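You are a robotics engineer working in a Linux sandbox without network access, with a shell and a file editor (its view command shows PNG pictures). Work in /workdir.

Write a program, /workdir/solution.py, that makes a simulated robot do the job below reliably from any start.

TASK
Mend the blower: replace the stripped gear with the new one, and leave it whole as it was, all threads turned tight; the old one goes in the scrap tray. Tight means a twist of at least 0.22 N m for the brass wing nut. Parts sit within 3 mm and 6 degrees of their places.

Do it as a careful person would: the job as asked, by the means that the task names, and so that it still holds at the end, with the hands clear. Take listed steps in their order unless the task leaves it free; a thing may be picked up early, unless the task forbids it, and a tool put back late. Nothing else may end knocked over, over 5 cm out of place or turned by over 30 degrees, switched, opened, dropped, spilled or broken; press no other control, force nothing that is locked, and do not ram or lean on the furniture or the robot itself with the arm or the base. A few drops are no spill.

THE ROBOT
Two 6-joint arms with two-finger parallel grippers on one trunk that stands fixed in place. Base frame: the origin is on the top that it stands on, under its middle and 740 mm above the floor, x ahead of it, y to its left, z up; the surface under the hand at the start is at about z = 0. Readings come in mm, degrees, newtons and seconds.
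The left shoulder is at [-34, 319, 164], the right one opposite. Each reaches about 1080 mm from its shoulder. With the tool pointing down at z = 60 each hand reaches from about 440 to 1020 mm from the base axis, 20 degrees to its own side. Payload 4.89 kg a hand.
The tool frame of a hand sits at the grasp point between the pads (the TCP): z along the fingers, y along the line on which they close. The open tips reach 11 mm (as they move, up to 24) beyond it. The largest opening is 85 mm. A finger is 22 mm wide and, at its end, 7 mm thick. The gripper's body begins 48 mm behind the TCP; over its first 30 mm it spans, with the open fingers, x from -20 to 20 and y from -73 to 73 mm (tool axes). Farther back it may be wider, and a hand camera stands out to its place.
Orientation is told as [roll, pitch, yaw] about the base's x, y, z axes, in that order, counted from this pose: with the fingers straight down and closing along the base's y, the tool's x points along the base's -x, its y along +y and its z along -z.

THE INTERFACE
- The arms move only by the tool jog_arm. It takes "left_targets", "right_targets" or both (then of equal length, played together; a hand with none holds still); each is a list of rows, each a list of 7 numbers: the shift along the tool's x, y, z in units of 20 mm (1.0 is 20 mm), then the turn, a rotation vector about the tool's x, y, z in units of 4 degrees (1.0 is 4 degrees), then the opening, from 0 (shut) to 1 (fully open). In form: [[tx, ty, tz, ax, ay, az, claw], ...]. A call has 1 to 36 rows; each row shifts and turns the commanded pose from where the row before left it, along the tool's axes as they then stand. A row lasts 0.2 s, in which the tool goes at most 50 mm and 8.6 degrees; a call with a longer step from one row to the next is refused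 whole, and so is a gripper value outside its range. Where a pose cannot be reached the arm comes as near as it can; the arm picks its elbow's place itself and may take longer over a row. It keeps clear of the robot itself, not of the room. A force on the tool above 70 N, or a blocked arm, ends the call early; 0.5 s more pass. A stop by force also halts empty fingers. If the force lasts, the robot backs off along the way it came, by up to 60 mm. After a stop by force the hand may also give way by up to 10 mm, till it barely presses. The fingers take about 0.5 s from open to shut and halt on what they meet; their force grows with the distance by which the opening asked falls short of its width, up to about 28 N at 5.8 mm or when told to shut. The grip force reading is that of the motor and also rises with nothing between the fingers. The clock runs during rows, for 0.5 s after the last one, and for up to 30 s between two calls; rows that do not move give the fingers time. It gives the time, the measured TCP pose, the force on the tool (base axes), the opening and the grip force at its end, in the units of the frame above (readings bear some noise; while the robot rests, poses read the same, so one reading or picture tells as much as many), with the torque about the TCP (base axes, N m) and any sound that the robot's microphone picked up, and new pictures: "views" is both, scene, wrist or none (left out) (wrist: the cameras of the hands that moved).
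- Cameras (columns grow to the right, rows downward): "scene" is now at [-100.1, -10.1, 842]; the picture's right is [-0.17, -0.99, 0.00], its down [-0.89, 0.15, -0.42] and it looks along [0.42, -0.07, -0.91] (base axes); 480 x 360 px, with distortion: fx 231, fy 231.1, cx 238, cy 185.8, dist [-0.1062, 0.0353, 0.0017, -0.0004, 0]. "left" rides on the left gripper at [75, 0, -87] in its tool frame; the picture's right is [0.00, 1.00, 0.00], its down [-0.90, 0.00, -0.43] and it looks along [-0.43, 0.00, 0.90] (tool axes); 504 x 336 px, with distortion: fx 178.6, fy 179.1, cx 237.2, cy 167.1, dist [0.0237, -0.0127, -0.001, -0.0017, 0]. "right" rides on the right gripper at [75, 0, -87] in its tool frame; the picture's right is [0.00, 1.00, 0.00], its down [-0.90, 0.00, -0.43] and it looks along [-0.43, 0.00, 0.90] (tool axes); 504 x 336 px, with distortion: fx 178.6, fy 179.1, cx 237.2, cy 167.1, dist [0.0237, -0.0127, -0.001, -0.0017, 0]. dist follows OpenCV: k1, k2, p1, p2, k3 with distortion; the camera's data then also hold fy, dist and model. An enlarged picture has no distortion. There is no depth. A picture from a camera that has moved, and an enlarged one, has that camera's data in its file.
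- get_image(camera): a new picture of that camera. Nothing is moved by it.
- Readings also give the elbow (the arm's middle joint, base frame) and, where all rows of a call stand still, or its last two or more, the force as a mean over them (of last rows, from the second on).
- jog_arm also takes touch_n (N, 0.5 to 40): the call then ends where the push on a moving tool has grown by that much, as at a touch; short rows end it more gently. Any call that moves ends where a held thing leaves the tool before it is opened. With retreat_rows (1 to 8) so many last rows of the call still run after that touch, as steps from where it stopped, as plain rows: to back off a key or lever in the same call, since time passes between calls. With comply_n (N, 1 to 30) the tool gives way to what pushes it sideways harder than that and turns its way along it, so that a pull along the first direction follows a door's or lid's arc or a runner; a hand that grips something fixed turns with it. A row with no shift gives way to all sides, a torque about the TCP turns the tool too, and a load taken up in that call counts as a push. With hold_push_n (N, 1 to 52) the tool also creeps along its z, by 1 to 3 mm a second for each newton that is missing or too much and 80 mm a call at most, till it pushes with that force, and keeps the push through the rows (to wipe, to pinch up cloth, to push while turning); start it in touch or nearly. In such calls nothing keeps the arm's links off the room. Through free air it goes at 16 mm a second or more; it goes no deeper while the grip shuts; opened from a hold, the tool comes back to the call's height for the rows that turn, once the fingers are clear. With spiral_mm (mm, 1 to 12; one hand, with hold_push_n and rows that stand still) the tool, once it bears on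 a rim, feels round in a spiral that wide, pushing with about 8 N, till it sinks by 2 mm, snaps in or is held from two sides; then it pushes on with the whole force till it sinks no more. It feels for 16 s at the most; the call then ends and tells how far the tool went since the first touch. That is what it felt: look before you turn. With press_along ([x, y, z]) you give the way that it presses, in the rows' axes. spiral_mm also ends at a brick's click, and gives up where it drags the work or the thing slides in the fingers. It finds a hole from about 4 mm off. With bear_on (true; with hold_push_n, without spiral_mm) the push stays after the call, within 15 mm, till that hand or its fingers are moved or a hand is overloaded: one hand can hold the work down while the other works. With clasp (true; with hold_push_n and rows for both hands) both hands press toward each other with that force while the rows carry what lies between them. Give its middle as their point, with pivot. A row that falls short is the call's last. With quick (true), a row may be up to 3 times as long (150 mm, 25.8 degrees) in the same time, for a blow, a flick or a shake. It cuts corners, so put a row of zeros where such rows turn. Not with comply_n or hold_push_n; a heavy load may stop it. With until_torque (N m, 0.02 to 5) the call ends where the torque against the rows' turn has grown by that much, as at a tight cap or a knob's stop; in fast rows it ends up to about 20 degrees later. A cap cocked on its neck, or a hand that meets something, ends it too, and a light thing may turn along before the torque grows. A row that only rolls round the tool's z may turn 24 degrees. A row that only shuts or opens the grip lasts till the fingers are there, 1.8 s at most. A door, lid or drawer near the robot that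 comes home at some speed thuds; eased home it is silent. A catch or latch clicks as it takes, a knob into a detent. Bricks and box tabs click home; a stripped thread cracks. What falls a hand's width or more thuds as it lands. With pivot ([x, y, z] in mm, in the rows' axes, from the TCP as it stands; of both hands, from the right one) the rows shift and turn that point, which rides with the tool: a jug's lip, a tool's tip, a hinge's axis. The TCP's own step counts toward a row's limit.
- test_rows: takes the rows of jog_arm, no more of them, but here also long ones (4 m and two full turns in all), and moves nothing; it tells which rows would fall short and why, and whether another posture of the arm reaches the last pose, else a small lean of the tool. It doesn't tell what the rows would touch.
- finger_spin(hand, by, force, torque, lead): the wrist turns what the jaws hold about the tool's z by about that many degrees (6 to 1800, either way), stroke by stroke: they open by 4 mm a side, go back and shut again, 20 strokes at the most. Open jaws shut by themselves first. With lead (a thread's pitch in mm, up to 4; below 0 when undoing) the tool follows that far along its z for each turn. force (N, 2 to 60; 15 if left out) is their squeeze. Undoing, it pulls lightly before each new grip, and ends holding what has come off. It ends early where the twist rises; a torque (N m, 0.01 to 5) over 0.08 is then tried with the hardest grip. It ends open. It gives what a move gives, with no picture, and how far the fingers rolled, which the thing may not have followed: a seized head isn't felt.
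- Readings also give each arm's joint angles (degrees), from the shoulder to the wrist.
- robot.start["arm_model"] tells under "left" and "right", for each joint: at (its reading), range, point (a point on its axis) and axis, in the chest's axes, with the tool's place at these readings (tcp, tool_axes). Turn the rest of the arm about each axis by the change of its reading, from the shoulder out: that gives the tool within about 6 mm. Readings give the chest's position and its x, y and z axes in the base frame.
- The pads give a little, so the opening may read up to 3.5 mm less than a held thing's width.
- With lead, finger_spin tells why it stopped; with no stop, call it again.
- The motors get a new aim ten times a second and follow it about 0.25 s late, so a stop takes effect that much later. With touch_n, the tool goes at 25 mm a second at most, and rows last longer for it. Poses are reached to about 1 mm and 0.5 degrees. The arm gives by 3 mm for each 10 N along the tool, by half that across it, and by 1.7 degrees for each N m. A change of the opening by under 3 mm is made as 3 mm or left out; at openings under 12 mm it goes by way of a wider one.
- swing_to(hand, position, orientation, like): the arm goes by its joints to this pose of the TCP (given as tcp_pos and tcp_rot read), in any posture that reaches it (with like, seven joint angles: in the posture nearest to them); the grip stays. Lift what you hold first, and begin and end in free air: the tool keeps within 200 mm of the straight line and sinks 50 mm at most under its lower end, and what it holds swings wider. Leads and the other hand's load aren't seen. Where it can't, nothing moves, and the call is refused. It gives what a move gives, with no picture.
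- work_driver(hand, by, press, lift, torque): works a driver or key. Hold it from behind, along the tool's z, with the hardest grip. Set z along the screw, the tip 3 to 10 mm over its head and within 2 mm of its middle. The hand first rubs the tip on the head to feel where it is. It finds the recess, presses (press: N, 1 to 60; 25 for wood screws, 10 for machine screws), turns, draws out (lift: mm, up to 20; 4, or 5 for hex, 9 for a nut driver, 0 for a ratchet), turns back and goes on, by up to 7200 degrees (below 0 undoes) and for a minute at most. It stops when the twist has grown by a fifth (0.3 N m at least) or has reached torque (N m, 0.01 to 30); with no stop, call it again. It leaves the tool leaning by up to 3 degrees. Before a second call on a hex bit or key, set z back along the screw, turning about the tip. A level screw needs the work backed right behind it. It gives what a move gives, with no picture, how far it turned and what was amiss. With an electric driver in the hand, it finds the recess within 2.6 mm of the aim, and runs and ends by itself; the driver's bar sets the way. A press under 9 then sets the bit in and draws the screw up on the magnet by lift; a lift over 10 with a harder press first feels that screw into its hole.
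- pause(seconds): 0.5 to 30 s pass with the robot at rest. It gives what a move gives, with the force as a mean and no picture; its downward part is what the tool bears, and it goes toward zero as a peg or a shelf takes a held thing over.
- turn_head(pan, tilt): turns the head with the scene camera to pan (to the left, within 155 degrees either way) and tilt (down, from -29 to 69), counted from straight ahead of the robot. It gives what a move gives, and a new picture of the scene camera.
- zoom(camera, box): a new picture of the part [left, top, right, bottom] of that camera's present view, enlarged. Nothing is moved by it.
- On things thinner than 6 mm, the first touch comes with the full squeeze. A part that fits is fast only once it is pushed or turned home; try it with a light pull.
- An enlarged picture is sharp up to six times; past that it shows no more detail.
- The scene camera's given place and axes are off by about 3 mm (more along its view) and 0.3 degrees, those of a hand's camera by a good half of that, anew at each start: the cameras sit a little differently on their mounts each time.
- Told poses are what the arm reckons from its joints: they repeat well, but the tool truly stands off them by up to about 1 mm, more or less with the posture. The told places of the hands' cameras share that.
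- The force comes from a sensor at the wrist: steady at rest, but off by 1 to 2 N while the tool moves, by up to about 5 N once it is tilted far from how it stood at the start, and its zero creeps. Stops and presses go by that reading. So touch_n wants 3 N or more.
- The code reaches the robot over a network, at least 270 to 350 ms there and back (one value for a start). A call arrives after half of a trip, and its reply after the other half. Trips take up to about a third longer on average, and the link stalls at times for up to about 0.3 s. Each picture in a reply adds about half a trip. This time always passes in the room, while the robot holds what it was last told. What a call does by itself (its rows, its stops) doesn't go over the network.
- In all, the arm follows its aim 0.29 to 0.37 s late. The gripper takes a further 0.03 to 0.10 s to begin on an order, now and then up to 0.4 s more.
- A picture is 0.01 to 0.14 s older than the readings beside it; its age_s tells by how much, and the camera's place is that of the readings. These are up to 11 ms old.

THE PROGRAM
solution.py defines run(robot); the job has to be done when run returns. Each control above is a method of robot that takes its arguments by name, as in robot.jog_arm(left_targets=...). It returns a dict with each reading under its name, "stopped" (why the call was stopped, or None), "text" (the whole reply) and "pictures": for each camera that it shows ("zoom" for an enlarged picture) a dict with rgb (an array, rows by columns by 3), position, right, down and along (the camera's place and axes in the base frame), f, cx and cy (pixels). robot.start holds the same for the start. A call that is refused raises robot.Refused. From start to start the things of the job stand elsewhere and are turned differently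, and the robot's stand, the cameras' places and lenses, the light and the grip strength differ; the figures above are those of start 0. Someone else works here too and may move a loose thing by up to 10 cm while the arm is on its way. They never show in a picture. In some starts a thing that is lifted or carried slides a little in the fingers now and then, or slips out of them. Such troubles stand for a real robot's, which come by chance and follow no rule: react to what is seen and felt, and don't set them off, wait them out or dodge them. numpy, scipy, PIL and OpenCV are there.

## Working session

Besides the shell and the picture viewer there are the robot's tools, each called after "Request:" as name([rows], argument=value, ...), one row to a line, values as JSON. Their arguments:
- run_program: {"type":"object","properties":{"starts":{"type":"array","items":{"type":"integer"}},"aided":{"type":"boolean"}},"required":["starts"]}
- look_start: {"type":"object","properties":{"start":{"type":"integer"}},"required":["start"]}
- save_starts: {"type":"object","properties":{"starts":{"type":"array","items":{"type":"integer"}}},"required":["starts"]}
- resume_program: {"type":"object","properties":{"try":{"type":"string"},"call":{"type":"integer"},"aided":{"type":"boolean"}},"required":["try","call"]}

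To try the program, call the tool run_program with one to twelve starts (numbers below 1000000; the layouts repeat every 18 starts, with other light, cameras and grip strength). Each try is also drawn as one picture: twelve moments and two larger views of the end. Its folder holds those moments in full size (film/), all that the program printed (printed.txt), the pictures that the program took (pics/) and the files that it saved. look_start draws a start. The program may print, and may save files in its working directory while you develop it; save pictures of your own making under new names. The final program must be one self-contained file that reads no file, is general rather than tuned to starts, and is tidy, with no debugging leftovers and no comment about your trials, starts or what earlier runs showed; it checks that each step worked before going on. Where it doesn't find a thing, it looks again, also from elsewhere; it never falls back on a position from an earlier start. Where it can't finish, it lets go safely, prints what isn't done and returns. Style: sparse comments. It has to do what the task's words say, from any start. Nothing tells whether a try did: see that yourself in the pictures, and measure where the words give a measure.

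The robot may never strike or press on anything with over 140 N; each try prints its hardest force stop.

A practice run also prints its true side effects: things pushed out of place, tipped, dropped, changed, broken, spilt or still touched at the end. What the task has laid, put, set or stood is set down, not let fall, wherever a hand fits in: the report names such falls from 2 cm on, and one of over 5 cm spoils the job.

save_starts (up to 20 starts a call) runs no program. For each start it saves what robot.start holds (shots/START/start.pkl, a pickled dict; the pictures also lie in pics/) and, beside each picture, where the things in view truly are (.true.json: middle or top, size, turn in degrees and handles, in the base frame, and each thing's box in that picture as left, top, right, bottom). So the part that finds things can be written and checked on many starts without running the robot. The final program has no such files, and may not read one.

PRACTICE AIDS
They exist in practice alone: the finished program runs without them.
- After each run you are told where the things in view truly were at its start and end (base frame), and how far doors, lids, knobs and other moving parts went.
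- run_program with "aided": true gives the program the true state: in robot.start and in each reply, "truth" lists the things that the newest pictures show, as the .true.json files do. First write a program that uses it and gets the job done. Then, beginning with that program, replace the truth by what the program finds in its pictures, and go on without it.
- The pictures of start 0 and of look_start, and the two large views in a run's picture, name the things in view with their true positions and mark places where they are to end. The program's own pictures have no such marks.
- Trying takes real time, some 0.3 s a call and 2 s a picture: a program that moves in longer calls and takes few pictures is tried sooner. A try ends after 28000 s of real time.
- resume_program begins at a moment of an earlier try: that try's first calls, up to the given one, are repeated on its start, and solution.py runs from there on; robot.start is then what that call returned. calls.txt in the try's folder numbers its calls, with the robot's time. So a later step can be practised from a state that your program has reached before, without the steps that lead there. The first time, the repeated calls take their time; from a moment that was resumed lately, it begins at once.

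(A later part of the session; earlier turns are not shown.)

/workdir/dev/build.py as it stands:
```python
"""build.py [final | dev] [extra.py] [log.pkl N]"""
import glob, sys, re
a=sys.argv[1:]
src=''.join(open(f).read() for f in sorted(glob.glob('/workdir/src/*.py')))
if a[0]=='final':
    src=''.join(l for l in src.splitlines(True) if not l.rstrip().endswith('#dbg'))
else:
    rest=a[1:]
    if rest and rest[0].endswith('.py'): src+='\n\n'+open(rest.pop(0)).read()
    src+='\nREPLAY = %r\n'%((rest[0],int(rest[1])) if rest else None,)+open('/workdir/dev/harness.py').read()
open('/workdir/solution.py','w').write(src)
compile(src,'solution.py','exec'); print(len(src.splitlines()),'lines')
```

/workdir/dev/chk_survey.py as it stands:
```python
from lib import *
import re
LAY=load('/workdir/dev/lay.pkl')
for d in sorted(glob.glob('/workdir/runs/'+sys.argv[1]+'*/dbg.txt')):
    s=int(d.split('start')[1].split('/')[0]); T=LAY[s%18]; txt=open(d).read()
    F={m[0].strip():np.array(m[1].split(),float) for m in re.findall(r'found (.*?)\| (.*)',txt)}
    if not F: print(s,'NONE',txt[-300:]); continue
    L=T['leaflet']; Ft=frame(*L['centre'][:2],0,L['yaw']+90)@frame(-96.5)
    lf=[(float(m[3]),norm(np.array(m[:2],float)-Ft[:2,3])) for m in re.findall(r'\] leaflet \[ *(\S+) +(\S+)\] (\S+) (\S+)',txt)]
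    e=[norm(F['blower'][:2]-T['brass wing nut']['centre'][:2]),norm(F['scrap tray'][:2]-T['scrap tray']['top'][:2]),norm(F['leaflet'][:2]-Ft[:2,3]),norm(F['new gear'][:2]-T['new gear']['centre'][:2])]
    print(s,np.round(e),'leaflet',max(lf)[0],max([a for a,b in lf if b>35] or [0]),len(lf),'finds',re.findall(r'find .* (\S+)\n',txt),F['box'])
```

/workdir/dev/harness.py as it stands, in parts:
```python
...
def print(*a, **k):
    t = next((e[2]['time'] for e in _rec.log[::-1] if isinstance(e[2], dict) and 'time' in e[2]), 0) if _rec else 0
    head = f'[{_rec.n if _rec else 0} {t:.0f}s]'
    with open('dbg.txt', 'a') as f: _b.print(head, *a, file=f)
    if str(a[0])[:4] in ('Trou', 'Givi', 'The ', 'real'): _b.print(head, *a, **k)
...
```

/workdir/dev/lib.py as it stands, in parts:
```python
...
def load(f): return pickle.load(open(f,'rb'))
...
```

```bash
cd /workdir; sed -n 1,330p src/i_job.py
```

```text
# ---------------------------------------------------------------- gripping a part that lies anyhow

SLANTS = np.array(list(itertools.product(np.arange(-45, 61, 7.5), (0, -15, 15, -30, 30))))
SLANTED = np.array([frame(pitch=lean, roll=side) @ FLIP for lean, side in SLANTS])
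AWKWARD = np.abs(SLANTS) @ [0.15, 0.5]


@functools.lru_cache(maxsize=None)
def gripper_dots(gap):
    return gripper_shape(gap).dots(3)


def tilts(part, hold):
    """How far from upright the part is, for each slant of the tool."""
    return np.degrees(np.arccos(np.clip(SLANTED[:, 2, :3] @ (hold @ inv(part.rest))[:3, 2], -1, 1)))


def setting(part, hold, gap):
    """How ill the held part can be set upright on the table, and the pose in which that goes best."""
    lowest = (apply(hold, part.shape.corners) @ SLANTED[:, 2, :3].T).min(0)
    fall = np.maximum(0, lowest - (gripper_dots(round(gap)) @ SLANTED[:, 2, :3].T).min(0))
    costs = tilts(part, hold) + AWKWARD + fall ** 2 / 3
    k = costs.argmin()
    return costs[k], raised(SLANTED[k] @ hold, fall[k] - lowest[k])


class Relief:
    """The heights of what stands round a part, with and without it."""

    def __init__(self, part, others):
        self.dots = apply(part.pose, part.shape.dots(1.5))
        axis = np.arange(-part.radius - 110, part.radius + 110, 1.5)
        spots = np.stack(np.meshgrid(axis, axis, indexing='ij'), -1) + self.dots[:, :2].mean(0)
        own, ground = (shape.heights(spots.reshape(-1, 2)).reshape(spots.shape[:2])
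                       for shape in (Shape().add(part.shape, part.pose), others))
        self.corner, self.ground = spots[0, 0], cv2.dilate(ground, np.ones((3, 3))) + 1.5
        self.whole = np.maximum(self.ground, own)

    def lack(self, heights, tool, gap):
        """How much higher the gripper would have to be."""
        points = apply(tool, gripper_dots(round(gap)))
        i, j = np.clip(np.round((points[:, :2] - self.corner) / 1.5).astype(int), 0, len(heights) - 1).T
        return (heights[i, j] - points[:, 2]).max()

    def pinch(self, tips, spare):
        """The deepest grip at or above these tips: its flaw, the tool's pose and the width. None if it wouldn't hold."""
        for _ in range(4):
            x, y, z = apply(inv(tips), self.dots).T
            between = (np.abs(x) < 11) & (z < 0) & (z > -38)
            low, high = y[between].min(initial=1000), y[between].max(initial=-1000)
            width = high - low
            if not 10 < width < 85 - spare:
                return None
            tips = tips @ frame(y=(low + high) / 2)
            tool = tips @ frame(z=-fingertip(width))
            lack = max(self.lack(self.ground, tool, width), self.lack(self.whole, tool, width + spare))
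            if lack < 0.3:
                contacts = [np.c_[x, z][between & (np.abs(y - side) < 0.8)] for side in (low, high)]
                inset = min(np.minimum(11 - np.abs(spots[:, 0]), -spots[:, 1]).max() for spots in contacts)
                skew = cdist(*contacts).min() / width
                return (5 * max(0, 7 - inset) + 80 * skew, tool, width) if inset > 2.5 and skew < 0.45 else None
            tips = raised(tips, lack)
        return None


# ---------------------------------------------------------------- handling the parts

HOVER = 85.0
LEANS = (0, 8, -8, 15, -15, 22, -22)


class Handling(Bench):
    @property
    def slipped(self):
        """Whether the fingers are shut on nothing, or on the bare stud or shaft."""
        x, y, z = apply(inv(self.blower.pose) @ self.arm.at, [0, 0, 20])
        return self.arm.gap < (15 if min(abs(x), abs(x - SHAFT)) < 16 and abs(y) < 10 and z < 141 else 3)

    def strain(self, arm, part, pose, grasp, touched):
        """How ill it suits the arm to grip the part there, and to rise with it."""
        tool = pose @ grasp
        slant = 0.0
        if self.blower in touched and part is not self.nut:
            slant = abs(wrap(yaw_of(inv(self.blower.pose) @ tool), 180))
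        if slant > 25:
            return np.inf
        load = NO_LOAD if pose is part.pose else carried(inv(grasp), part.balls)
        strains = [self.space.strain(arm, T, part.opening, load, part, touched) for T in (tool, raised(tool, HOVER))]
        if self.blower in touched and part is self.nut:
            strains.append(self.window(arm, tool)[0])
        return slant / 2 + max(strains)

    def window(self, arm, tool):
        """How ill it suits the arm to turn the wing nut, and the roll round which its strokes go best."""
        poses = [arm.pose([*arm.polar(tool)[:5], roll]) for roll in range(-165, 166, 55)]
        touched = self.round_about(self.blower)
        strains = [self.space.strain(arm, T, self.nut.opening, NO_LOAD, self.nut, touched) for T in poses]
        return min((max(strains[k:k + 5]), 55 * (k - 1)) for k in range(3))

    def round_about(self, thing):
        """What the fingers may come close to at that thing."""
        return [self.blower, *self.blower.parts] if thing is self.blower or thing in self.blower.parts else [thing]

    def goals(self, part, target):
        if target is self.blower:
            return part.alike(self.blower.pose @ part.seat)
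        return [self.tray.pose @ frame(x, 0, 4, yaw) for x in (0, -22, 22) for yaw in range(0, 360, 40)]

    def reluctance(self, arm, tool):
        """What speaks against that hand: a change of arms, and grips like this one that went wrong."""
        alike = sum(one is arm and norm(step_between(tool, other)) < 15 for one, other in self.missed)
        return 25 * (arm is not self.arm) + 15 * (not arm.calibrated) + 80 * alike

    def carriage(self, arm, part, grasp, target, start):
        """The strain and index of the goals to which the arm can carry the part, the easiest first."""
        goals, state = self.goals(part, target), (part.width, carried(inv(grasp), part.balls), part)
        costs = [self.strain(arm, part, goal, grasp, self.round_about(target)) for goal in goals]
        for k in np.argsort(costs)[:4]:
            if costs[k] < np.inf and self.space.passable(arm, start, raised(goals[k] @ grasp, HOVER), state):
                yield costs[k], k

    def choose(self, part, target=None, leans=LEANS):
        """The arm and grasp that serve best to take the part and bring it to the target, if any do."""
        best, choice = np.inf, None
        upright = part is self.nut and part in self.blower.parts
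        for lean, arm, turn in itertools.product([0] if upright else leans, self.arms, part.turns):
            grasp = part.grasp(turn, lean)
            over = raised(part.pose @ grasp, HOVER)
            cost = 4 * abs(lean) + self.reluctance(arm, part.pose @ grasp)
            if cost < best:
                cost += self.strain(arm, part, part.pose, grasp, self.round_about(part))
            if cost < best and target:
                cost += next(self.carriage(arm, part, grasp, target, over), [np.inf])[0]
            if cost < best and self.space.passable(arm, arm.at, over, (part.opening, NO_LOAD, None)):
                best, choice = cost, (arm, grasp)
                said = arm.name, turn, lean, round(cost)  #dbg
        print('choose', part.name, target and target.name, choice and said)  #dbg
        return choice

    def reach_over(self, arm, tool, opening):
        self.missed.append((arm, tool))
        arm.opening = opening
        if not self.space.go(arm, raised(tool, HOVER)):
            raise Stuck(f'no clear way for the {arm.name} arm')

    def take_hold(self, part, arm, grasp):
        """Close the fingers on the part, looking at it on the way."""
        seated = part in self.blower.parts
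        base = self.blower if seated else part
        self.use(arm)
        if not arm.calibrated:
            self.calibrate(base)
        self.reach_over(arm, part.pose @ grasp, part.opening)
        self.sight(base, 25)
        if seated and part is self.crank:
            turn = yaw_of(self.sight_on_blower(part, 10))
            part.seat = frame(*part.seat[:3, 3], turn)
            self.new.seat = frame(*self.new.seat[:3, 3], -GEARING * turn)
        if seated and part is self.nut:
            local = self.sight_on_blower(part, 90)
            self.blower.parts[part] = frame(z=local[2, 3], yaw=yaw_of(local))
            self.blower.update()
            arm.mid_roll = self.window(arm, part.pose @ grasp)[1]
            grasp = min(map(part.grasp, part.turns), key=lambda one: abs(arm.polar(part.pose @ one)[5] - arm.mid_roll))
        above = 25 if seated else part.boxes[0, 5]
        arm.settle(raised(part.pose @ grasp, HOVER))
        if arm.creep(above - HOVER, 8, gently=0):
            raise Gone(base)
        if not seated:
            self.sight(part)
        arm.settle(raised(part.pose @ grasp, above))
        if arm.creep((part.pose @ grasp - arm.at)[2, 3], 6, gently=6):
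            raise Gone(base)
        arm.settle(part.pose @ grasp)
        arm.idle_twist = arm.reading('moment')[2]
        arm.grip(0)
        print('  gripped', part.name, arm.gap, arm.reading('ft_force'), arm.reading('moment'), step_between(part.pose @ grasp, arm.at))  #dbg
        if not part.fills(arm.gap):
            raise Gone(base)
        arm.held, arm.hold, part.fell = part, inv(grasp), None
        self.missed.pop()

    def lift(self):
        """Draw the part off the blower or up from the table."""
        arm, part = self.arm, self.held
        drawn = 0.0
        if part in self.blower.parts:
            drawn = part.draw + 4
            if arm.creep(drawn, 15, gently=0):
                raise Stuck(f'the {part.name} does not come off')
            del self.blower.parts[part]
            self.blower.update()
        arm.move(raised(arm.at, HOVER - drawn))
        self.sight_held()

    def lower(self, goal, gently=20, beyond=8):
        """Go straight down till the load bears; tells how far it then is above the goal."""
        if not self.arm.creep(goal[2, 3] - beyond - self.arm.at[2, 3], 6, gently):
            raise Stuck(f'nothing bears the {self.held.name}')
        if self.slipped:
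            raise Stuck(f'the {self.held.name} has slipped out')
        return self.arm.at[2, 3] - goal[2, 3]

    def let_go(self, opening=None):
        arm, part = self.arm, self.held
        self.place(part, arm.at @ arm.hold)
        arm.grip(opening or max(part.opening, min(arm.gap + 10, 85)))
        arm.held = None
        arm.move(raised(arm.at, HOVER))

    def lay_down(self, shared=False, blind=False):
        """Lay the part on a free place. Blind, it isn't known well how it sits in the fingers."""
        arm, part = self.arm, self.held
        grasp, attitude = inv(arm.hold), setting(part, arm.hold, arm.gap)[1] if blind else part.rest
        attitude = frame(*-apply(attitude, part.middle)[:2]) @ attitude
        for spot in itertools.islice(self.space.free_spots(arm, part, shared), 20):
            poses = [frame(*spot, 0, yaw) @ attitude for yaw in range(0, 360, 30)]
            poses = [pose for pose in poses if self.space.table.bare[cell_of(apply(pose, part.corners))].min() > 8]
            ranked = sorted(((self.strain(arm, part, pose, grasp, []), pose) for pose in poses), key=lambda one: one[0])
            pose = next((pose for cost, pose in ranked[:3]
                         if cost < np.inf and self.space.go(arm, raised(pose @ grasp, HOVER))), None)
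            if pose is None:
                continue
            if not blind:
                self.sight_held()
                grasp = inv(arm.hold)
                arm.settle(raised(pose @ grasp, HOVER))
            short = self.lower(pose @ grasp, 60, 30) if blind else self.lower(pose @ grasp)
            print('  laid', part.name, round(short, 1))  #dbg
            if short < 5 or blind:
                self.let_go()
                part.pose, part.astray = pose, blind
                return self.seek(part) if blind else self.sight(part, 25)
            arm.move(raised(arm.at, HOVER - short))
        raise Stuck(f'no room on the table for the {part.name}')

    def bring(self, target):
        """Carry the part over the target and look at both. Gives the pose where the part is to go."""
        arm, part = self.arm, self.held

        def over():
            return raised(self.goals(part, target)[k] @ inv(arm.hold), HOVER)

        for _, k in self.carriage(arm, part, inv(arm.hold), target, arm.at):
            if part is self.cover:
                # From straight above, the cover would hide the blower.
                asides = [(self.space.strain(arm, T, *arm.state), T) for T in (over() @ frame(y=y) for y in (-125, 125))]
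                if any(cost < np.inf and self.space.go(arm, T) for cost, T in sorted(asides, key=lambda one: one[0])):
                    self.sight(target, 25)
            if self.space.go(arm, over()):
                self.sight_held()
                if part is not self.cover:
                    self.sight(target, 25)
                arm.settle(over())
                return self.goals(part, target)[k]
        raise Stuck(f'the {target.name} is out of reach')

    def push(self, rows=None, **options):
        arm = self.arm
        arm.jog(rows or [arm.row()] * 3, hold_push_n=8, press_along=(-arm.at[2, :3]).tolist(), **options)
        print('  push', len(rows or []), options, arm.reading('ft_force'), self.link.readings['stopped'])  #dbg

    def rock(self):
        """Turn the part to and fro under a light push, so that teeth or flats can drop in."""
        arm = self.arm
        turn = np.r_[0, 0, 0, arm.at[2, :3] * (0.5 if self.held is self.cover else 2.5)]
        self.push([arm.row(turn * way) for way in [1] * 4 + [-1] * 8 + [1] * 6 + [-1] * 2])

    def feel(self):
        """Feel round for the hole."""
        self.push(spiral_mm=3)

    def slide_on(self, pose):
        """Slide the part down onto the blower, to that pose."""
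        arm, part = self.arm, self.held
        goal = pose @ inv(arm.hold)
        if arm.creep(part.draw + 5 - HOVER, 6, gently=0):
            raise Stuck(f'the {part.name} met something over the blower')
        arm.settle(raised(goal, part.draw + 5))
        for remedy in (self.push, self.feel, self.rock, self.feel, self.rock, None):
            short = self.lower(goal, gently=HOVER)
            print('  lowered', part.name, round(short, 2), arm.reading('ft_force'), arm.reading('moment'), step_between(goal, arm.at))  #dbg
            if -4 < short < 3:
                self.blower.parts[part] = inv(self.blower.pose) @ pose
                return self.let_go()
            if short < 0 or not remedy:
                raise Stuck(f'the {part.name} does not go on')
            remedy()


# ---------------------------------------------------------------- picking up what has fallen

class Righting(Handling):
    def choose_pinch(self, part):
        """The arm, tool pose, width and opening that serve best to set the part upright."""
        relief = Relief(part, self.surroundings(part))
        turned = [(awkward, frame(yaw=yaw) @ slant)
                  for awkward, slant in zip(AWKWARD, SLANTED) for yaw in range(0, 360, 10)]
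        hopes = [awkward + min(tilts(part, inv(T) @ part.pose) + AWKWARD) for awkward, T in turned]
        best, choice, blocked = np.inf, None, 0
        for k, site, x, spare in itertools.product(np.argsort(hopes), apply(part.pose, part.sites), (0, -7, 7), (13, 7)):
            if hopes[k] + 25 > best or blocked > 40:
                break
            grip = relief.pinch(frame(*site) @ turned[k][1] @ frame(x, 0, 11), spare)
            if not grip:
                continue
            flaw, tool, width = grip
            flaw += turned[k][0] + setting(part, inv(tool) @ part.pose, width)[0] + 15 * (spare < 10)
            for arm in self.arms:
                cost, over = flaw + self.reluctance(arm, tool) / 2, raised(tool, HOVER)
                if cost < best:
                    cost += max(self.space.strain(arm, T, width + spare, NO_LOAD, part, self.things)
                                for T in (tool, over)) / 3
                if cost < best and not self.space.passable(arm, arm.at, over, (width + spare, NO_LOAD, None)):
                    blocked += 1
                elif cost < best:
                    best, choice = cost, (arm, tool, width, width + spare)
                    said = arm.name, SLANTS[k // 36], round(width), spare, 'hope', round(hopes[k]), 'grip', round(grip[0]), 'cost', round(cost)  #dbg
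        if not choice:
            part.lost = True
            raise Stuck(f'the {part.name} lies where the fingers cannot take it')
        print('pinch', part.name, *said)  #dbg
        return choice

    def way_out(self, part):
        """How far and which way the part has to go to be out from under the gear case."""
        x, y, z = apply(inv(self.blower.pose) @ part.pose, part.shape.dots(3)).T
        under = (z < 44) & (x > 0) & (x < 106) & (np.abs(y) < 48)
```

```bash
cd /workdir; sed -n 331,600p src/i_job.py
```

```text
        if not under.any():
            return 0.0, UP
        lengths = [112 - x[under].min(), 54 - y[under].min(), 54 + y[under].max()]
        return min(lengths), self.blower.pose[:3, :3] @ [(1, 0, 0.03), (0, 1, 0.03), (0, -1, 0.03)][np.argmin(lengths)]

    def pinch_up(self, part):
        arm, tool, width, opening = self.choose_pinch(part)
        self.use(arm)
        self.reach_over(arm, tool, opening)
        arm.settle(raised(tool, HOVER))
        if all(arm.creep((tool - arm.at)[2, 3], 6, gently=40) for _ in range(2)) and (arm.at - tool)[2, 3] > 3:
            raise Gone(part)
        arm.grip(0)
        print('  pinched', part.name, round(width, 1), arm.gap, arm.reading('ft_force'), step_between(tool, arm.at))  #dbg
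        if arm.gap < max(3.5, width / 4):
            raise Gone(part)
        arm.held, arm.hold, part.fell = part, inv(arm.at) @ part.pose, None
        length, way = self.way_out(part)
        if length and arm.creep(length, 9, gently=0, way=way) or arm.creep(HOVER, 9, gently=0):
            arm.creep(tool[2, 3] - arm.at[2, 3], 4, gently=HOVER)
            self.let_go(opening)
            raise Gone(part)
        self.missed.pop()

    def right(self, part):
        """Stand the part upright on a free place, turning it over in stages if need be."""
        for _ in range(5):
            self.pinch_up(part)
            self.lay_down(blind=True)
            if not part.astray:
                return
        raise Stuck(f'the {part.name} does not stand')


# ---------------------------------------------------------------- the wing nut

PITCH, HUB = 1.25, 17.5
TIGHT = 0.45  # N m; well over the 0.22 asked for, as friction and noise add to the reading


class Threading(Handling):
    def roll_rows(self, by, pace=22.5):
        count = int(np.ceil(abs(by) / pace))
        return [self.arm.row([0, 0, 0, 0, 0, by / count]) for _ in range(count)]

    def stroke_left(self, way):
        """How far the hand may still roll clockwise (way 1) or the other way (-1)."""
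        return 90 - way * self.arm.side * (self.arm.polar(self.arm.at)[5] - self.arm.mid_roll)

    def stroke(self, by, pace, **options):
        """Turn the nut, following the thread; tells whether that ended early."""
        arm = self.arm
        rows = self.roll_rows(by, pace)
        rows.insert(len(rows) // 2, arm.row([0, 0, PITCH * by / 360, 0, 0, 0]))
        stopped = arm.jog(rows + [arm.row()], **options)
        print('  stroke', round(by), arm.reading('ft_force'), arm.reading('moment'), arm.at[:3, 3], arm.gap, stopped)  #dbg
        if abs(arm.gap - self.nut.width) > 2:
            raise Stuck('the wing nut has turned in the fingers')
        return bool(stopped)

    def regrip(self, roll, width):
        """Let go of the nut, roll the hand and take the nut again, where it has that width."""
        arm = self.arm
        arm.opening = self.nut.opening
        rows = [arm.row(), *self.roll_rows(roll), arm.row()]
        arm.opening = 0
        if arm.jog(rows + [arm.row()]) or abs(arm.gap - width) > 3:
            raise Stuck('the wing nut was missed')

    def threaded(self):
        """Whether the nut holds against a light pull."""
        arm = self.arm
        before = arm.rest()
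        arm.jog([arm.row([0, 0, -2.5, 0, 0, 0])] + [arm.row()] * 4)
        pull = (before - arm.reading('ft_force'))[2]
        print('  pull', before, round(pull, 1), arm.at[:3, 3])  #dbg
        arm.jog([arm.row([0, 0, 2.5, 0, 0, 0]), arm.row()])
        return pull > 2.8

    def nut_height(self):
        return (inv(self.blower.pose) @ self.arm.at @ self.arm.hold)[2, 3]

    def unscrew(self):
        pace = 6.0
        for _ in range(22):
            if self.stroke_left(-1) > 5:
                self.stroke(-self.stroke_left(-1), pace)
                pace = 22.5
            if self.nut_height() > self.nut.seat[2, 3] - 1.2 and not self.threaded():
                return
            self.regrip(180, self.nut.width)
        raise Stuck('the wing nut does not come off')

    def run_down(self):
        """Turn the nut down, slowly on the last turns; tells whether the twist rose."""
        self.arm.jog([self.arm.row([0, 0, 0.6, 0, 0, 0])])
        while self.nut_height() > NUT_DOWN - 3:
            pace = 22.5 if self.nut_height() > NUT_DOWN + 1.5 else 7.5
            if self.stroke_left(1) > 5 and self.stroke(self.stroke_left(1), pace, until_torque=0.12):
                return True
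            self.regrip(-180, self.nut.width)
        return False

    def tighten(self):
        """Shut the fingers on the hub, so that they bear on the wings' faces, and turn till the twist stays high."""
        arm, twists = self.arm, [0.0]
        self.regrip(-80 if self.stroke_left(-1) > 55 else 100, HUB)
        while min(twists[-2:]) < TIGHT:
            if len(twists) > 32:
                raise Stuck('the wing nut does not get tight')
            arm.jog(self.roll_rows(3 if twists[-1] < TIGHT else 1) + [arm.row()] * 3)
            twists.append(arm.reading('moment')[2] - arm.idle_twist)
            print('   twist', round(arm.polar(arm.at)[5], 1), arm.reading('ft_force'), arm.reading('moment'), arm.gap, self.link.readings['stopped'])  #dbg
        print('  twists', np.array(twists), arm.idle_twist, arm.gap)  #dbg


# ---------------------------------------------------------------- the job

class Job(Threading, Righting):
    def grab(self, part, target=None):
        """Take hold of the part, first moving it to a better place if no firm grasp serves where it is."""
        choice = self.choose(part, target, LEANS[:3] if target else LEANS)
        if not choice and (target or part not in self.blower.parts):
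            if part in self.blower.parts or self.choose(part):
                self.pick(part)
                self.lay_down(shared=True)
            else:
                self.right(part)
            choice = self.choose(part, target) or self.choose(part)
        if not choice:
            raise Stuck(f'the {part.name} is out of reach')
        self.take_hold(part, *choice)

    def pick(self, part, target=None):
        if self.held is part:
            return
        self.grab(part, target)
        if part is self.nut and part in self.blower.parts:
            self.unscrew()
        self.lift()

    def put_aside(self, part):
        if part in self.blower.parts or self.held is part:
            self.pick(part)
            self.lay_down()

    def scrapped(self, part):
        extent = np.abs(apply(inv(self.tray.pose) @ part.pose, part.shape.corners)).max(0)
        return part is self.old and self.held is not part and np.all(extent < [66, 51, 58])

    def scrap(self, part):
        if self.scrapped(part):
            part.astray = False
            return
        self.pick(part, self.tray)
        pose = self.bring(self.tray)
        short = self.lower(pose @ inv(self.arm.hold))
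        print('  in tray', round(short, 1))  #dbg
        if short > 6:
            raise Stuck(f'the {part.name} is not on the floor of the tray')
        self.let_go()
        self.sight(self.tray)

    def sits(self, part):
        """Whether the part is seen in its place on the blower."""
        self.sight(self.blower, 10)
        local = self.sight_on_blower(part)
        return norm((local - part.seat)[:3, 3]) < 2.5 and tilt_of(local) < 5.5

    def put_on(self, part):
        if part in self.blower.parts:
            self.put_aside(part)
        self.pick(part, self.blower)
        self.slide_on(self.bring(self.blower))
        if not self.sits(part):
            raise Stuck(f'the {part.name} does not sit in its place')

    def screw_on(self, nut):
        if nut not in self.blower.parts:
            self.put_on(nut)
        self.grab(nut)
        bears = self.run_down()
        if bears:
            self.tighten()
        self.blower.parts[nut] = frame(z=NUT_DOWN)
        self.let_go()
        self.sight(self.blower, 10)
        if self.sight_on_blower(nut, 90)[2, 3] > NUT_DOWN + 2.5:
            self.put_aside(nut)
            raise Stuck('the wing nut did not go down the thread')
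        if not bears:
            raise Stuck('the wing nut is not tight yet')

    def free_hand(self):
        """Get the hand up and clear. A part that is still on the blower is left there."""
        arm, part = self.arm, self.held
        if part in self.blower.parts and part is not self.nut and not self.slipped:
            arm.creep(-part.draw - 8, 4, gently=part.draw + 8)
        if not part or part in self.blower.parts or self.slipped:
            arm.held = None
            arm.grip(arm.opening or min(85.0, arm.gap + 10))
        if arm.at[2, 3] < 230:
            arm.creep(min(HOVER, 240 - arm.at[2, 3]), 25, gently=0)

    def recover(self, trouble, repeated):
        """Come back to a state in which the place of every thing is known, and every part is upright."""
        if isinstance(trouble, Gone):
            thing = trouble.thing
            thing.lost = True
            thing.astray |= thing in self.blower.parts or thing in self.parts and repeated
        elif self.held and self.slipped:
            self.held.pose, self.held.lost, self.held.astray = self.arm.at @ self.arm.hold, True, True
        if self.arm:
            self.free_hand()
        if self.held and not any(thing.lost for thing in self.things):
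            self.lay_down(blind=True)
        for thing in self.things:
            if thing.lost:
                self.seek(thing)
        for part in self.parts:
            if part.astray and not self.held and not (repeated and self.scrapped(part)):
                self.right(part)

    def attempt(self, step, part):
        troubles = []
        while len(troubles) < 9:
            try:
                if troubles:
                    self.recover(troubles[-1], str(troubles[-1]) in map(str, troubles[:-1]))
                return step(part)
            except Stuck as trouble:
                print(f'Trouble: {trouble}.')
                troubles.append(trouble)
        raise troubles[-1]

    def steps(self):
        return [('take off the crank', self.put_aside, self.crank), ('take off the wing nut', self.put_aside, self.nut),
                ('take off the cover', self.put_aside, self.cover), ('scrap the stripped gear', self.scrap, self.old),
                ('put on the new gear', self.put_on, self.new), ('put on the cover', self.put_on, self.cover),
                ('tighten the wing nut', self.screw_on, self.nut), ('put on the crank', self.put_on, self.crank)]

    def withdraw(self):
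        """Set down whatever is held, and park."""
        if self.arm and self.held:
            self.free_hand()
        if self.held:
            try:
                self.lay_down(blind=True)
            except Stuck:
                if self.held:
                    self.arm.creep(-self.arm.at[2, 3], 4)
                    self.let_go()
        self.use(None)


def run(robot):
    job = Job(robot)
    steps = job.steps()
    try:
        job.survey()
        while steps:
            job.attempt(*steps[0][1:])
            del steps[0]
        print('The blower is mended.')
    except Stuck as trouble:
        print(f'Giving up, as {trouble}. Not done: {", ".join(step[0] for step in steps)}.')
    try:
        job.withdraw()
    except Stuck as trouble:
        print(f'The hands are not parked, as {trouble}.')
```

```bash
cd /workdir; python - <<'E'
import sys; sys.path.insert(0,'dev')
from lib import *
LAY=load('/workdir/dev/lay.pkl')
for i in sorted(LAY): print(i, LAY[i].get('scrap tray'))
E
```

```text
0 {'name': 'scrap tray', 'top': [327.0, 320.0, 4.0], 'size': [120.0, 90.0], 'yaw': -90.0}
1 {'name': 'scrap tray', 'top': [108.0, 77.0, 4.0], 'size': [120.0, 90.0], 'yaw': -48.0}
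2 {'name': 'scrap tray', 'centre': [327.0, 420.0, 12.0], 'size': [130.0, 100.0, 24.0], 'yaw': -90.0, 'tilt': 0, 'foot_top_z': [0.0, 24.0], 'box': [205, -23, 285, 52]}
3 {'name': 'scrap tray', 'top': [227.0, 320.0, 4.0], 'size': [120.0, 90.0], 'yaw': -90.0}
4 {'name': 'scrap tray', 'centre': [327.0, 420.0, 12.0], 'size': [130.0, 100.0, 24.0], 'yaw': -90.0, 'tilt': 0, 'foot_top_z': [0.0, 24.0], 'box': [143, -45, 227, 9]}
5 {'name': 'scrap tray', 'centre': [277.0, 370.0, 12.0], 'size': [130.0, 100.0, 24.0], 'yaw': -90.0, 'tilt': 0, 'foot_top_z': [0.0, 24.0], 'box': [135, -45, 219, -38]}
6 {'name': 'scrap tray', 'centre': [327.0, 420.0, 12.0], 'size': [130.0, 100.0, 24.0], 'yaw': -90.0, 'tilt': 0, 'foot_top_z': [0.0, 24.0], 'box': [179, 10, 247, 72]}
7 {'name': 'scrap tray', 'top': [177.0, 270.0, 4.0], 'size': [120.0, 90.0], 'yaw': -90.0}
8 {'name': 'scrap tray', 'top': [277.0, 470.0, 4.0], 'size': [120.0, 90.0], 'yaw': -90.0}
9 {'name': 'scrap tray', 'top': [277.0, 270.0, 4.0], 'size': [120.0, 90.0], 'yaw': -90.0}
10 {'name': 'scrap tray', 'top': [177.0, 270.0, 4.0], 'size': [120.0, 90.0], 'yaw': -90.0}
11 {'name': 'scrap tray', 'centre': [204.0, 21.0, 12.0], 'size': [130.0, 100.0, 24.0], 'yaw': -106.0, 'tilt': 0, 'foot_top_z': [0.0, 24.0], 'box': [221, -32, 301, 57]}
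12 {'name': 'scrap tray', 'top': [277.0, 270.0, 4.0], 'size': [120.0, 90.0], 'yaw': -90.0}
13 {'name': 'scrap tray', 'top': [277.0, 420.0, 4.0], 'size': [120.0, 90.0], 'yaw': -90.0}
14 {'name': 'scrap tray', 'top': [277.0, 370.0, 4.0], 'size': [120.0, 90.0], 'yaw': -90.0}
15 {'name': 'scrap tray', 'top': [296.0, 132.0, 4.0], 'size': [120.0, 90.0], 'yaw': 180.0}
16 {'name': 'scrap tray', 'centre': [272.0, 75.0, 12.0], 'size': [130.0, 100.0, 24.0], 'yaw': -147.0, 'tilt': 0, 'foot_top_z': [0.0, 24.0], 'box': [283, -45, 365, 58]}
17 {'name': 'scrap tray', 'top': [14.0, 173.0, 4.0], 'size': [120.0, 90.0], 'yaw': 28.0}
```

```bash
cd /workdir; sed -i "s/T\['scrap tray'\]\['top'\]/T['scrap tray'].get('top',T['scrap tray'].get('centre'))/" dev/chk_survey.py; python dev/chk_survey.py 030; python dev/build.py final; python dev/lint.py; wc solution.py; grep -n "dbg\|pickle\|open(" solution.py; cp solution.py /tmp/final_031.py; diff /tmp/final_027.py solution.py
```

```text
260 [2. 1. 8. 1.] leaflet 0.32 0.11 5 finds ['0.45', '0.77', '0.51'] [320.  96. 441. 606. -17.]
301 [10. 10.  9. 12.] leaflet 0.43 0.19 5 finds ['0.05', '0.43', '0.64', '0.05', '0.07', '0.42'] [308.  61. 444. 606. -10.]
302 [5. 6. 5. 3.] leaflet 0.33 0.11 5 finds ['0.47', '0.52', '0.0', '0.02', '0.48'] [316.   4. 613. 452. 892.]
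303 [ 5.  5. 10.  6.] leaflet 0.3 0.12 5 finds ['0.32', '0.44', '0.45'] [370.  43. 608. 451. 899.]
304 [ 9.  9. 21. 11.] leaflet 0.45 0.24 5 finds ['0.37', '0.53', '0.0', '0.43'] [374. -33. 456. 609.  -6.]
305 [ 7.  6. 12.  9.] leaflet 0.31 0.14 5 finds ['0.37', '0.53', '0.4'] [ 71.  87. 441. 609. 458.]
306 [ 4.  4. 10.  6.] leaflet 0.3 0.14 5 finds ['0.4', '0.58', '0.45'] [368. -61. 468. 618.   4.]
307 [ 1.  4. 32.  1.] leaflet 0.24 0.13 15 finds ['0.37', '0.26', '0.43'] [167. -56. 414. 592. 201.]
308 [ 7.  7. 15.  5.] leaflet 0.36 0.19 5 finds ['0.5', '0.74', '0.41'] [372.  44. 474. 620.  11.]
309 [1. 1. 8. 1.] leaflet 0.3 0.13 5 finds ['0.42', '0.67', '0.47'] [266. -40. 600. 452. 894.]
310 [ 2.  2. 12.  4.] leaflet 0.32 0.13 5 finds ['0.51', '0.74', '0.45'] [366.  52. 612. 450. 893.]
317 [3. 3. 9. 3.] leaflet 0.34 0.23 5 finds ['0.26', '0.56', '0.08', '0.38'] [228. -62. 441. 600. 438.]
2059 lines
longest line 122 over 125: 0
["print(f'Trouble: {trouble}.')", "print('The blower is mended.')", 'print(f\'Giving up, as {trouble}. Not done: {", ".join(step[0] for step in steps)}.\')', "print(f'The hands are not parked, as {trouble}.')"]
 2059 11843 99030 solution.py
1174,1175c1174,1175
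<     def find_leaflet(self, whole):
<         """The leaflet is in the arms' way; it stands where the picture is busiest with print."""
---
>     def leaflets(self, view):
>         """Poses at which the leaflet may stand, each with the evidence of its outline and of the print within."""
1178c1178,1197
<         best, shifts = LIKELY, np.c_[spots, np.zeros(len(spots))][:, None]
---
>         busy = cv2.blur(np.float32(cv2.cornerMinEigenVal(view.layers[..., 0], 5, 3) > 0.018 ** 2), (9, 9))
> 
>         def printed(faces):
>             """The share of each face that the picture shows busy with print, and the face's size there."""
>             pixels = np.float32(view.pixels(faces))
>             size = np.sqrt(np.abs(np.linalg.det(pixels[:, [0, 8]] - pixels[:, [-1, -9]])))
>             return cv2.remap(busy, pixels, None, cv2.INTER_LINEAR).mean(1), size
> 
>         shifts = np.c_[spots, np.zeros(len(spots))][:, None]
>         seen = (printed(apply(frame(yaw=yaw), face) + shifts) for yaw in range(-90, 91, 10))
>         hopes = np.max([(share - 0.3) * size for share, size in seen], 0)
>         for _ in range(5):
>             away = np.linalg.norm(spots - spots[hopes.argmax()], axis=1)
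>             hopes[away < 110] = -np.inf
>             pose, score = search([view], self.leaflet.shape, spots[away < 75], 12, range(-90, 91, 5), tries=5)
>             yield pose, score * printed(apply(pose, face)[None])[0][0]
> 
>     def find_leaflet(self, whole):
>         """The leaflet, if there is one, is in the arms' way."""
>         best = 0.13
1180,1188c1199,1202
<             view = self.overview(pan) if pan else whole
<             busy = cv2.blur(np.float32(cv2.cornerMinEigenVal(view.layers[..., 0], 5, 3) > 0.018 ** 2), (9, 9))
<             faces = (np.float32(view.pixels(apply(frame(yaw=yaw), face) + shifts)) for yaw in range(-90, 91, 10))
<             share = np.max([cv2.remap(busy, pixels, None, cv2.INTER_LINEAR).mean(1) for pixels in faces], 0)
<             busiest = spots[share >= 0.87 * share.max()]
<             pose, score = search([view], self.leaflet.shape, busiest, 12, range(-90, 91, 5), tries=8)
<             if score > best:
<                 best, self.leaflet.pose = score, pose
<             if best > SURE:
---
>             for pose, score in self.leaflets(self.overview(pan) if pan else whole):
>                 if score > best:
>                     best, self.leaflet.pose = score, pose
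>             if best > 0.24:
1442c1456
<         """Measure how the part sits in the fingers, where it may have slid or swung."""
---
>         """Measure how the part sits in the fingers, where it may have slid along them, swung or turned."""
1445,1448c1459,1462
<         tool = picture.told @ inv(arm.bracket)
<         best, hold = -1.0, arm.hold
<         for x, z, swing in itertools.product((0, -5, 5), (0, 5, -5), (0, -8, 8)):
<             pose = nudged(tool, [x, 0, z, 0, swing, 0]) @ arm.hold
---
>         tool, pads = picture.told @ inv(arm.bracket), frame(z=fingertip(part.width) - 6)
>         best, hold, grip = -1.0, arm.hold, inv(arm.hold) @ pads
>         for swing, z, turn in itertools.product((0, -7, 7), (0, 5, -5), (0, -7, 7)):
>             pose = nudged(tool @ pads, [0, 0, z, 0, swing, turn]) @ inv(grip)
1450,1451c1464,1466
<                 pose = fit([(picture, part.shape)], pose, [2, 0.4, 2, 0.5, 3, 1.5], start, inv(arm.hold))
<             score = evidence(picture, part.shape, pose)
---
>                 pose = fit([(picture, part.shape)], pose, [0.3, 0.4, 2, 0.5, 3, 1.5], start, grip)
>             slid = norm(step_between(tool @ pads, pose @ grip)[:3])
>             score = evidence(picture, part.shape, pose) * (1 - slid / 30)
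```

```bash
cd /workdir; python dev/build.py dev; grep -c dbg solution.py
```

```text
2139 lines
27
```

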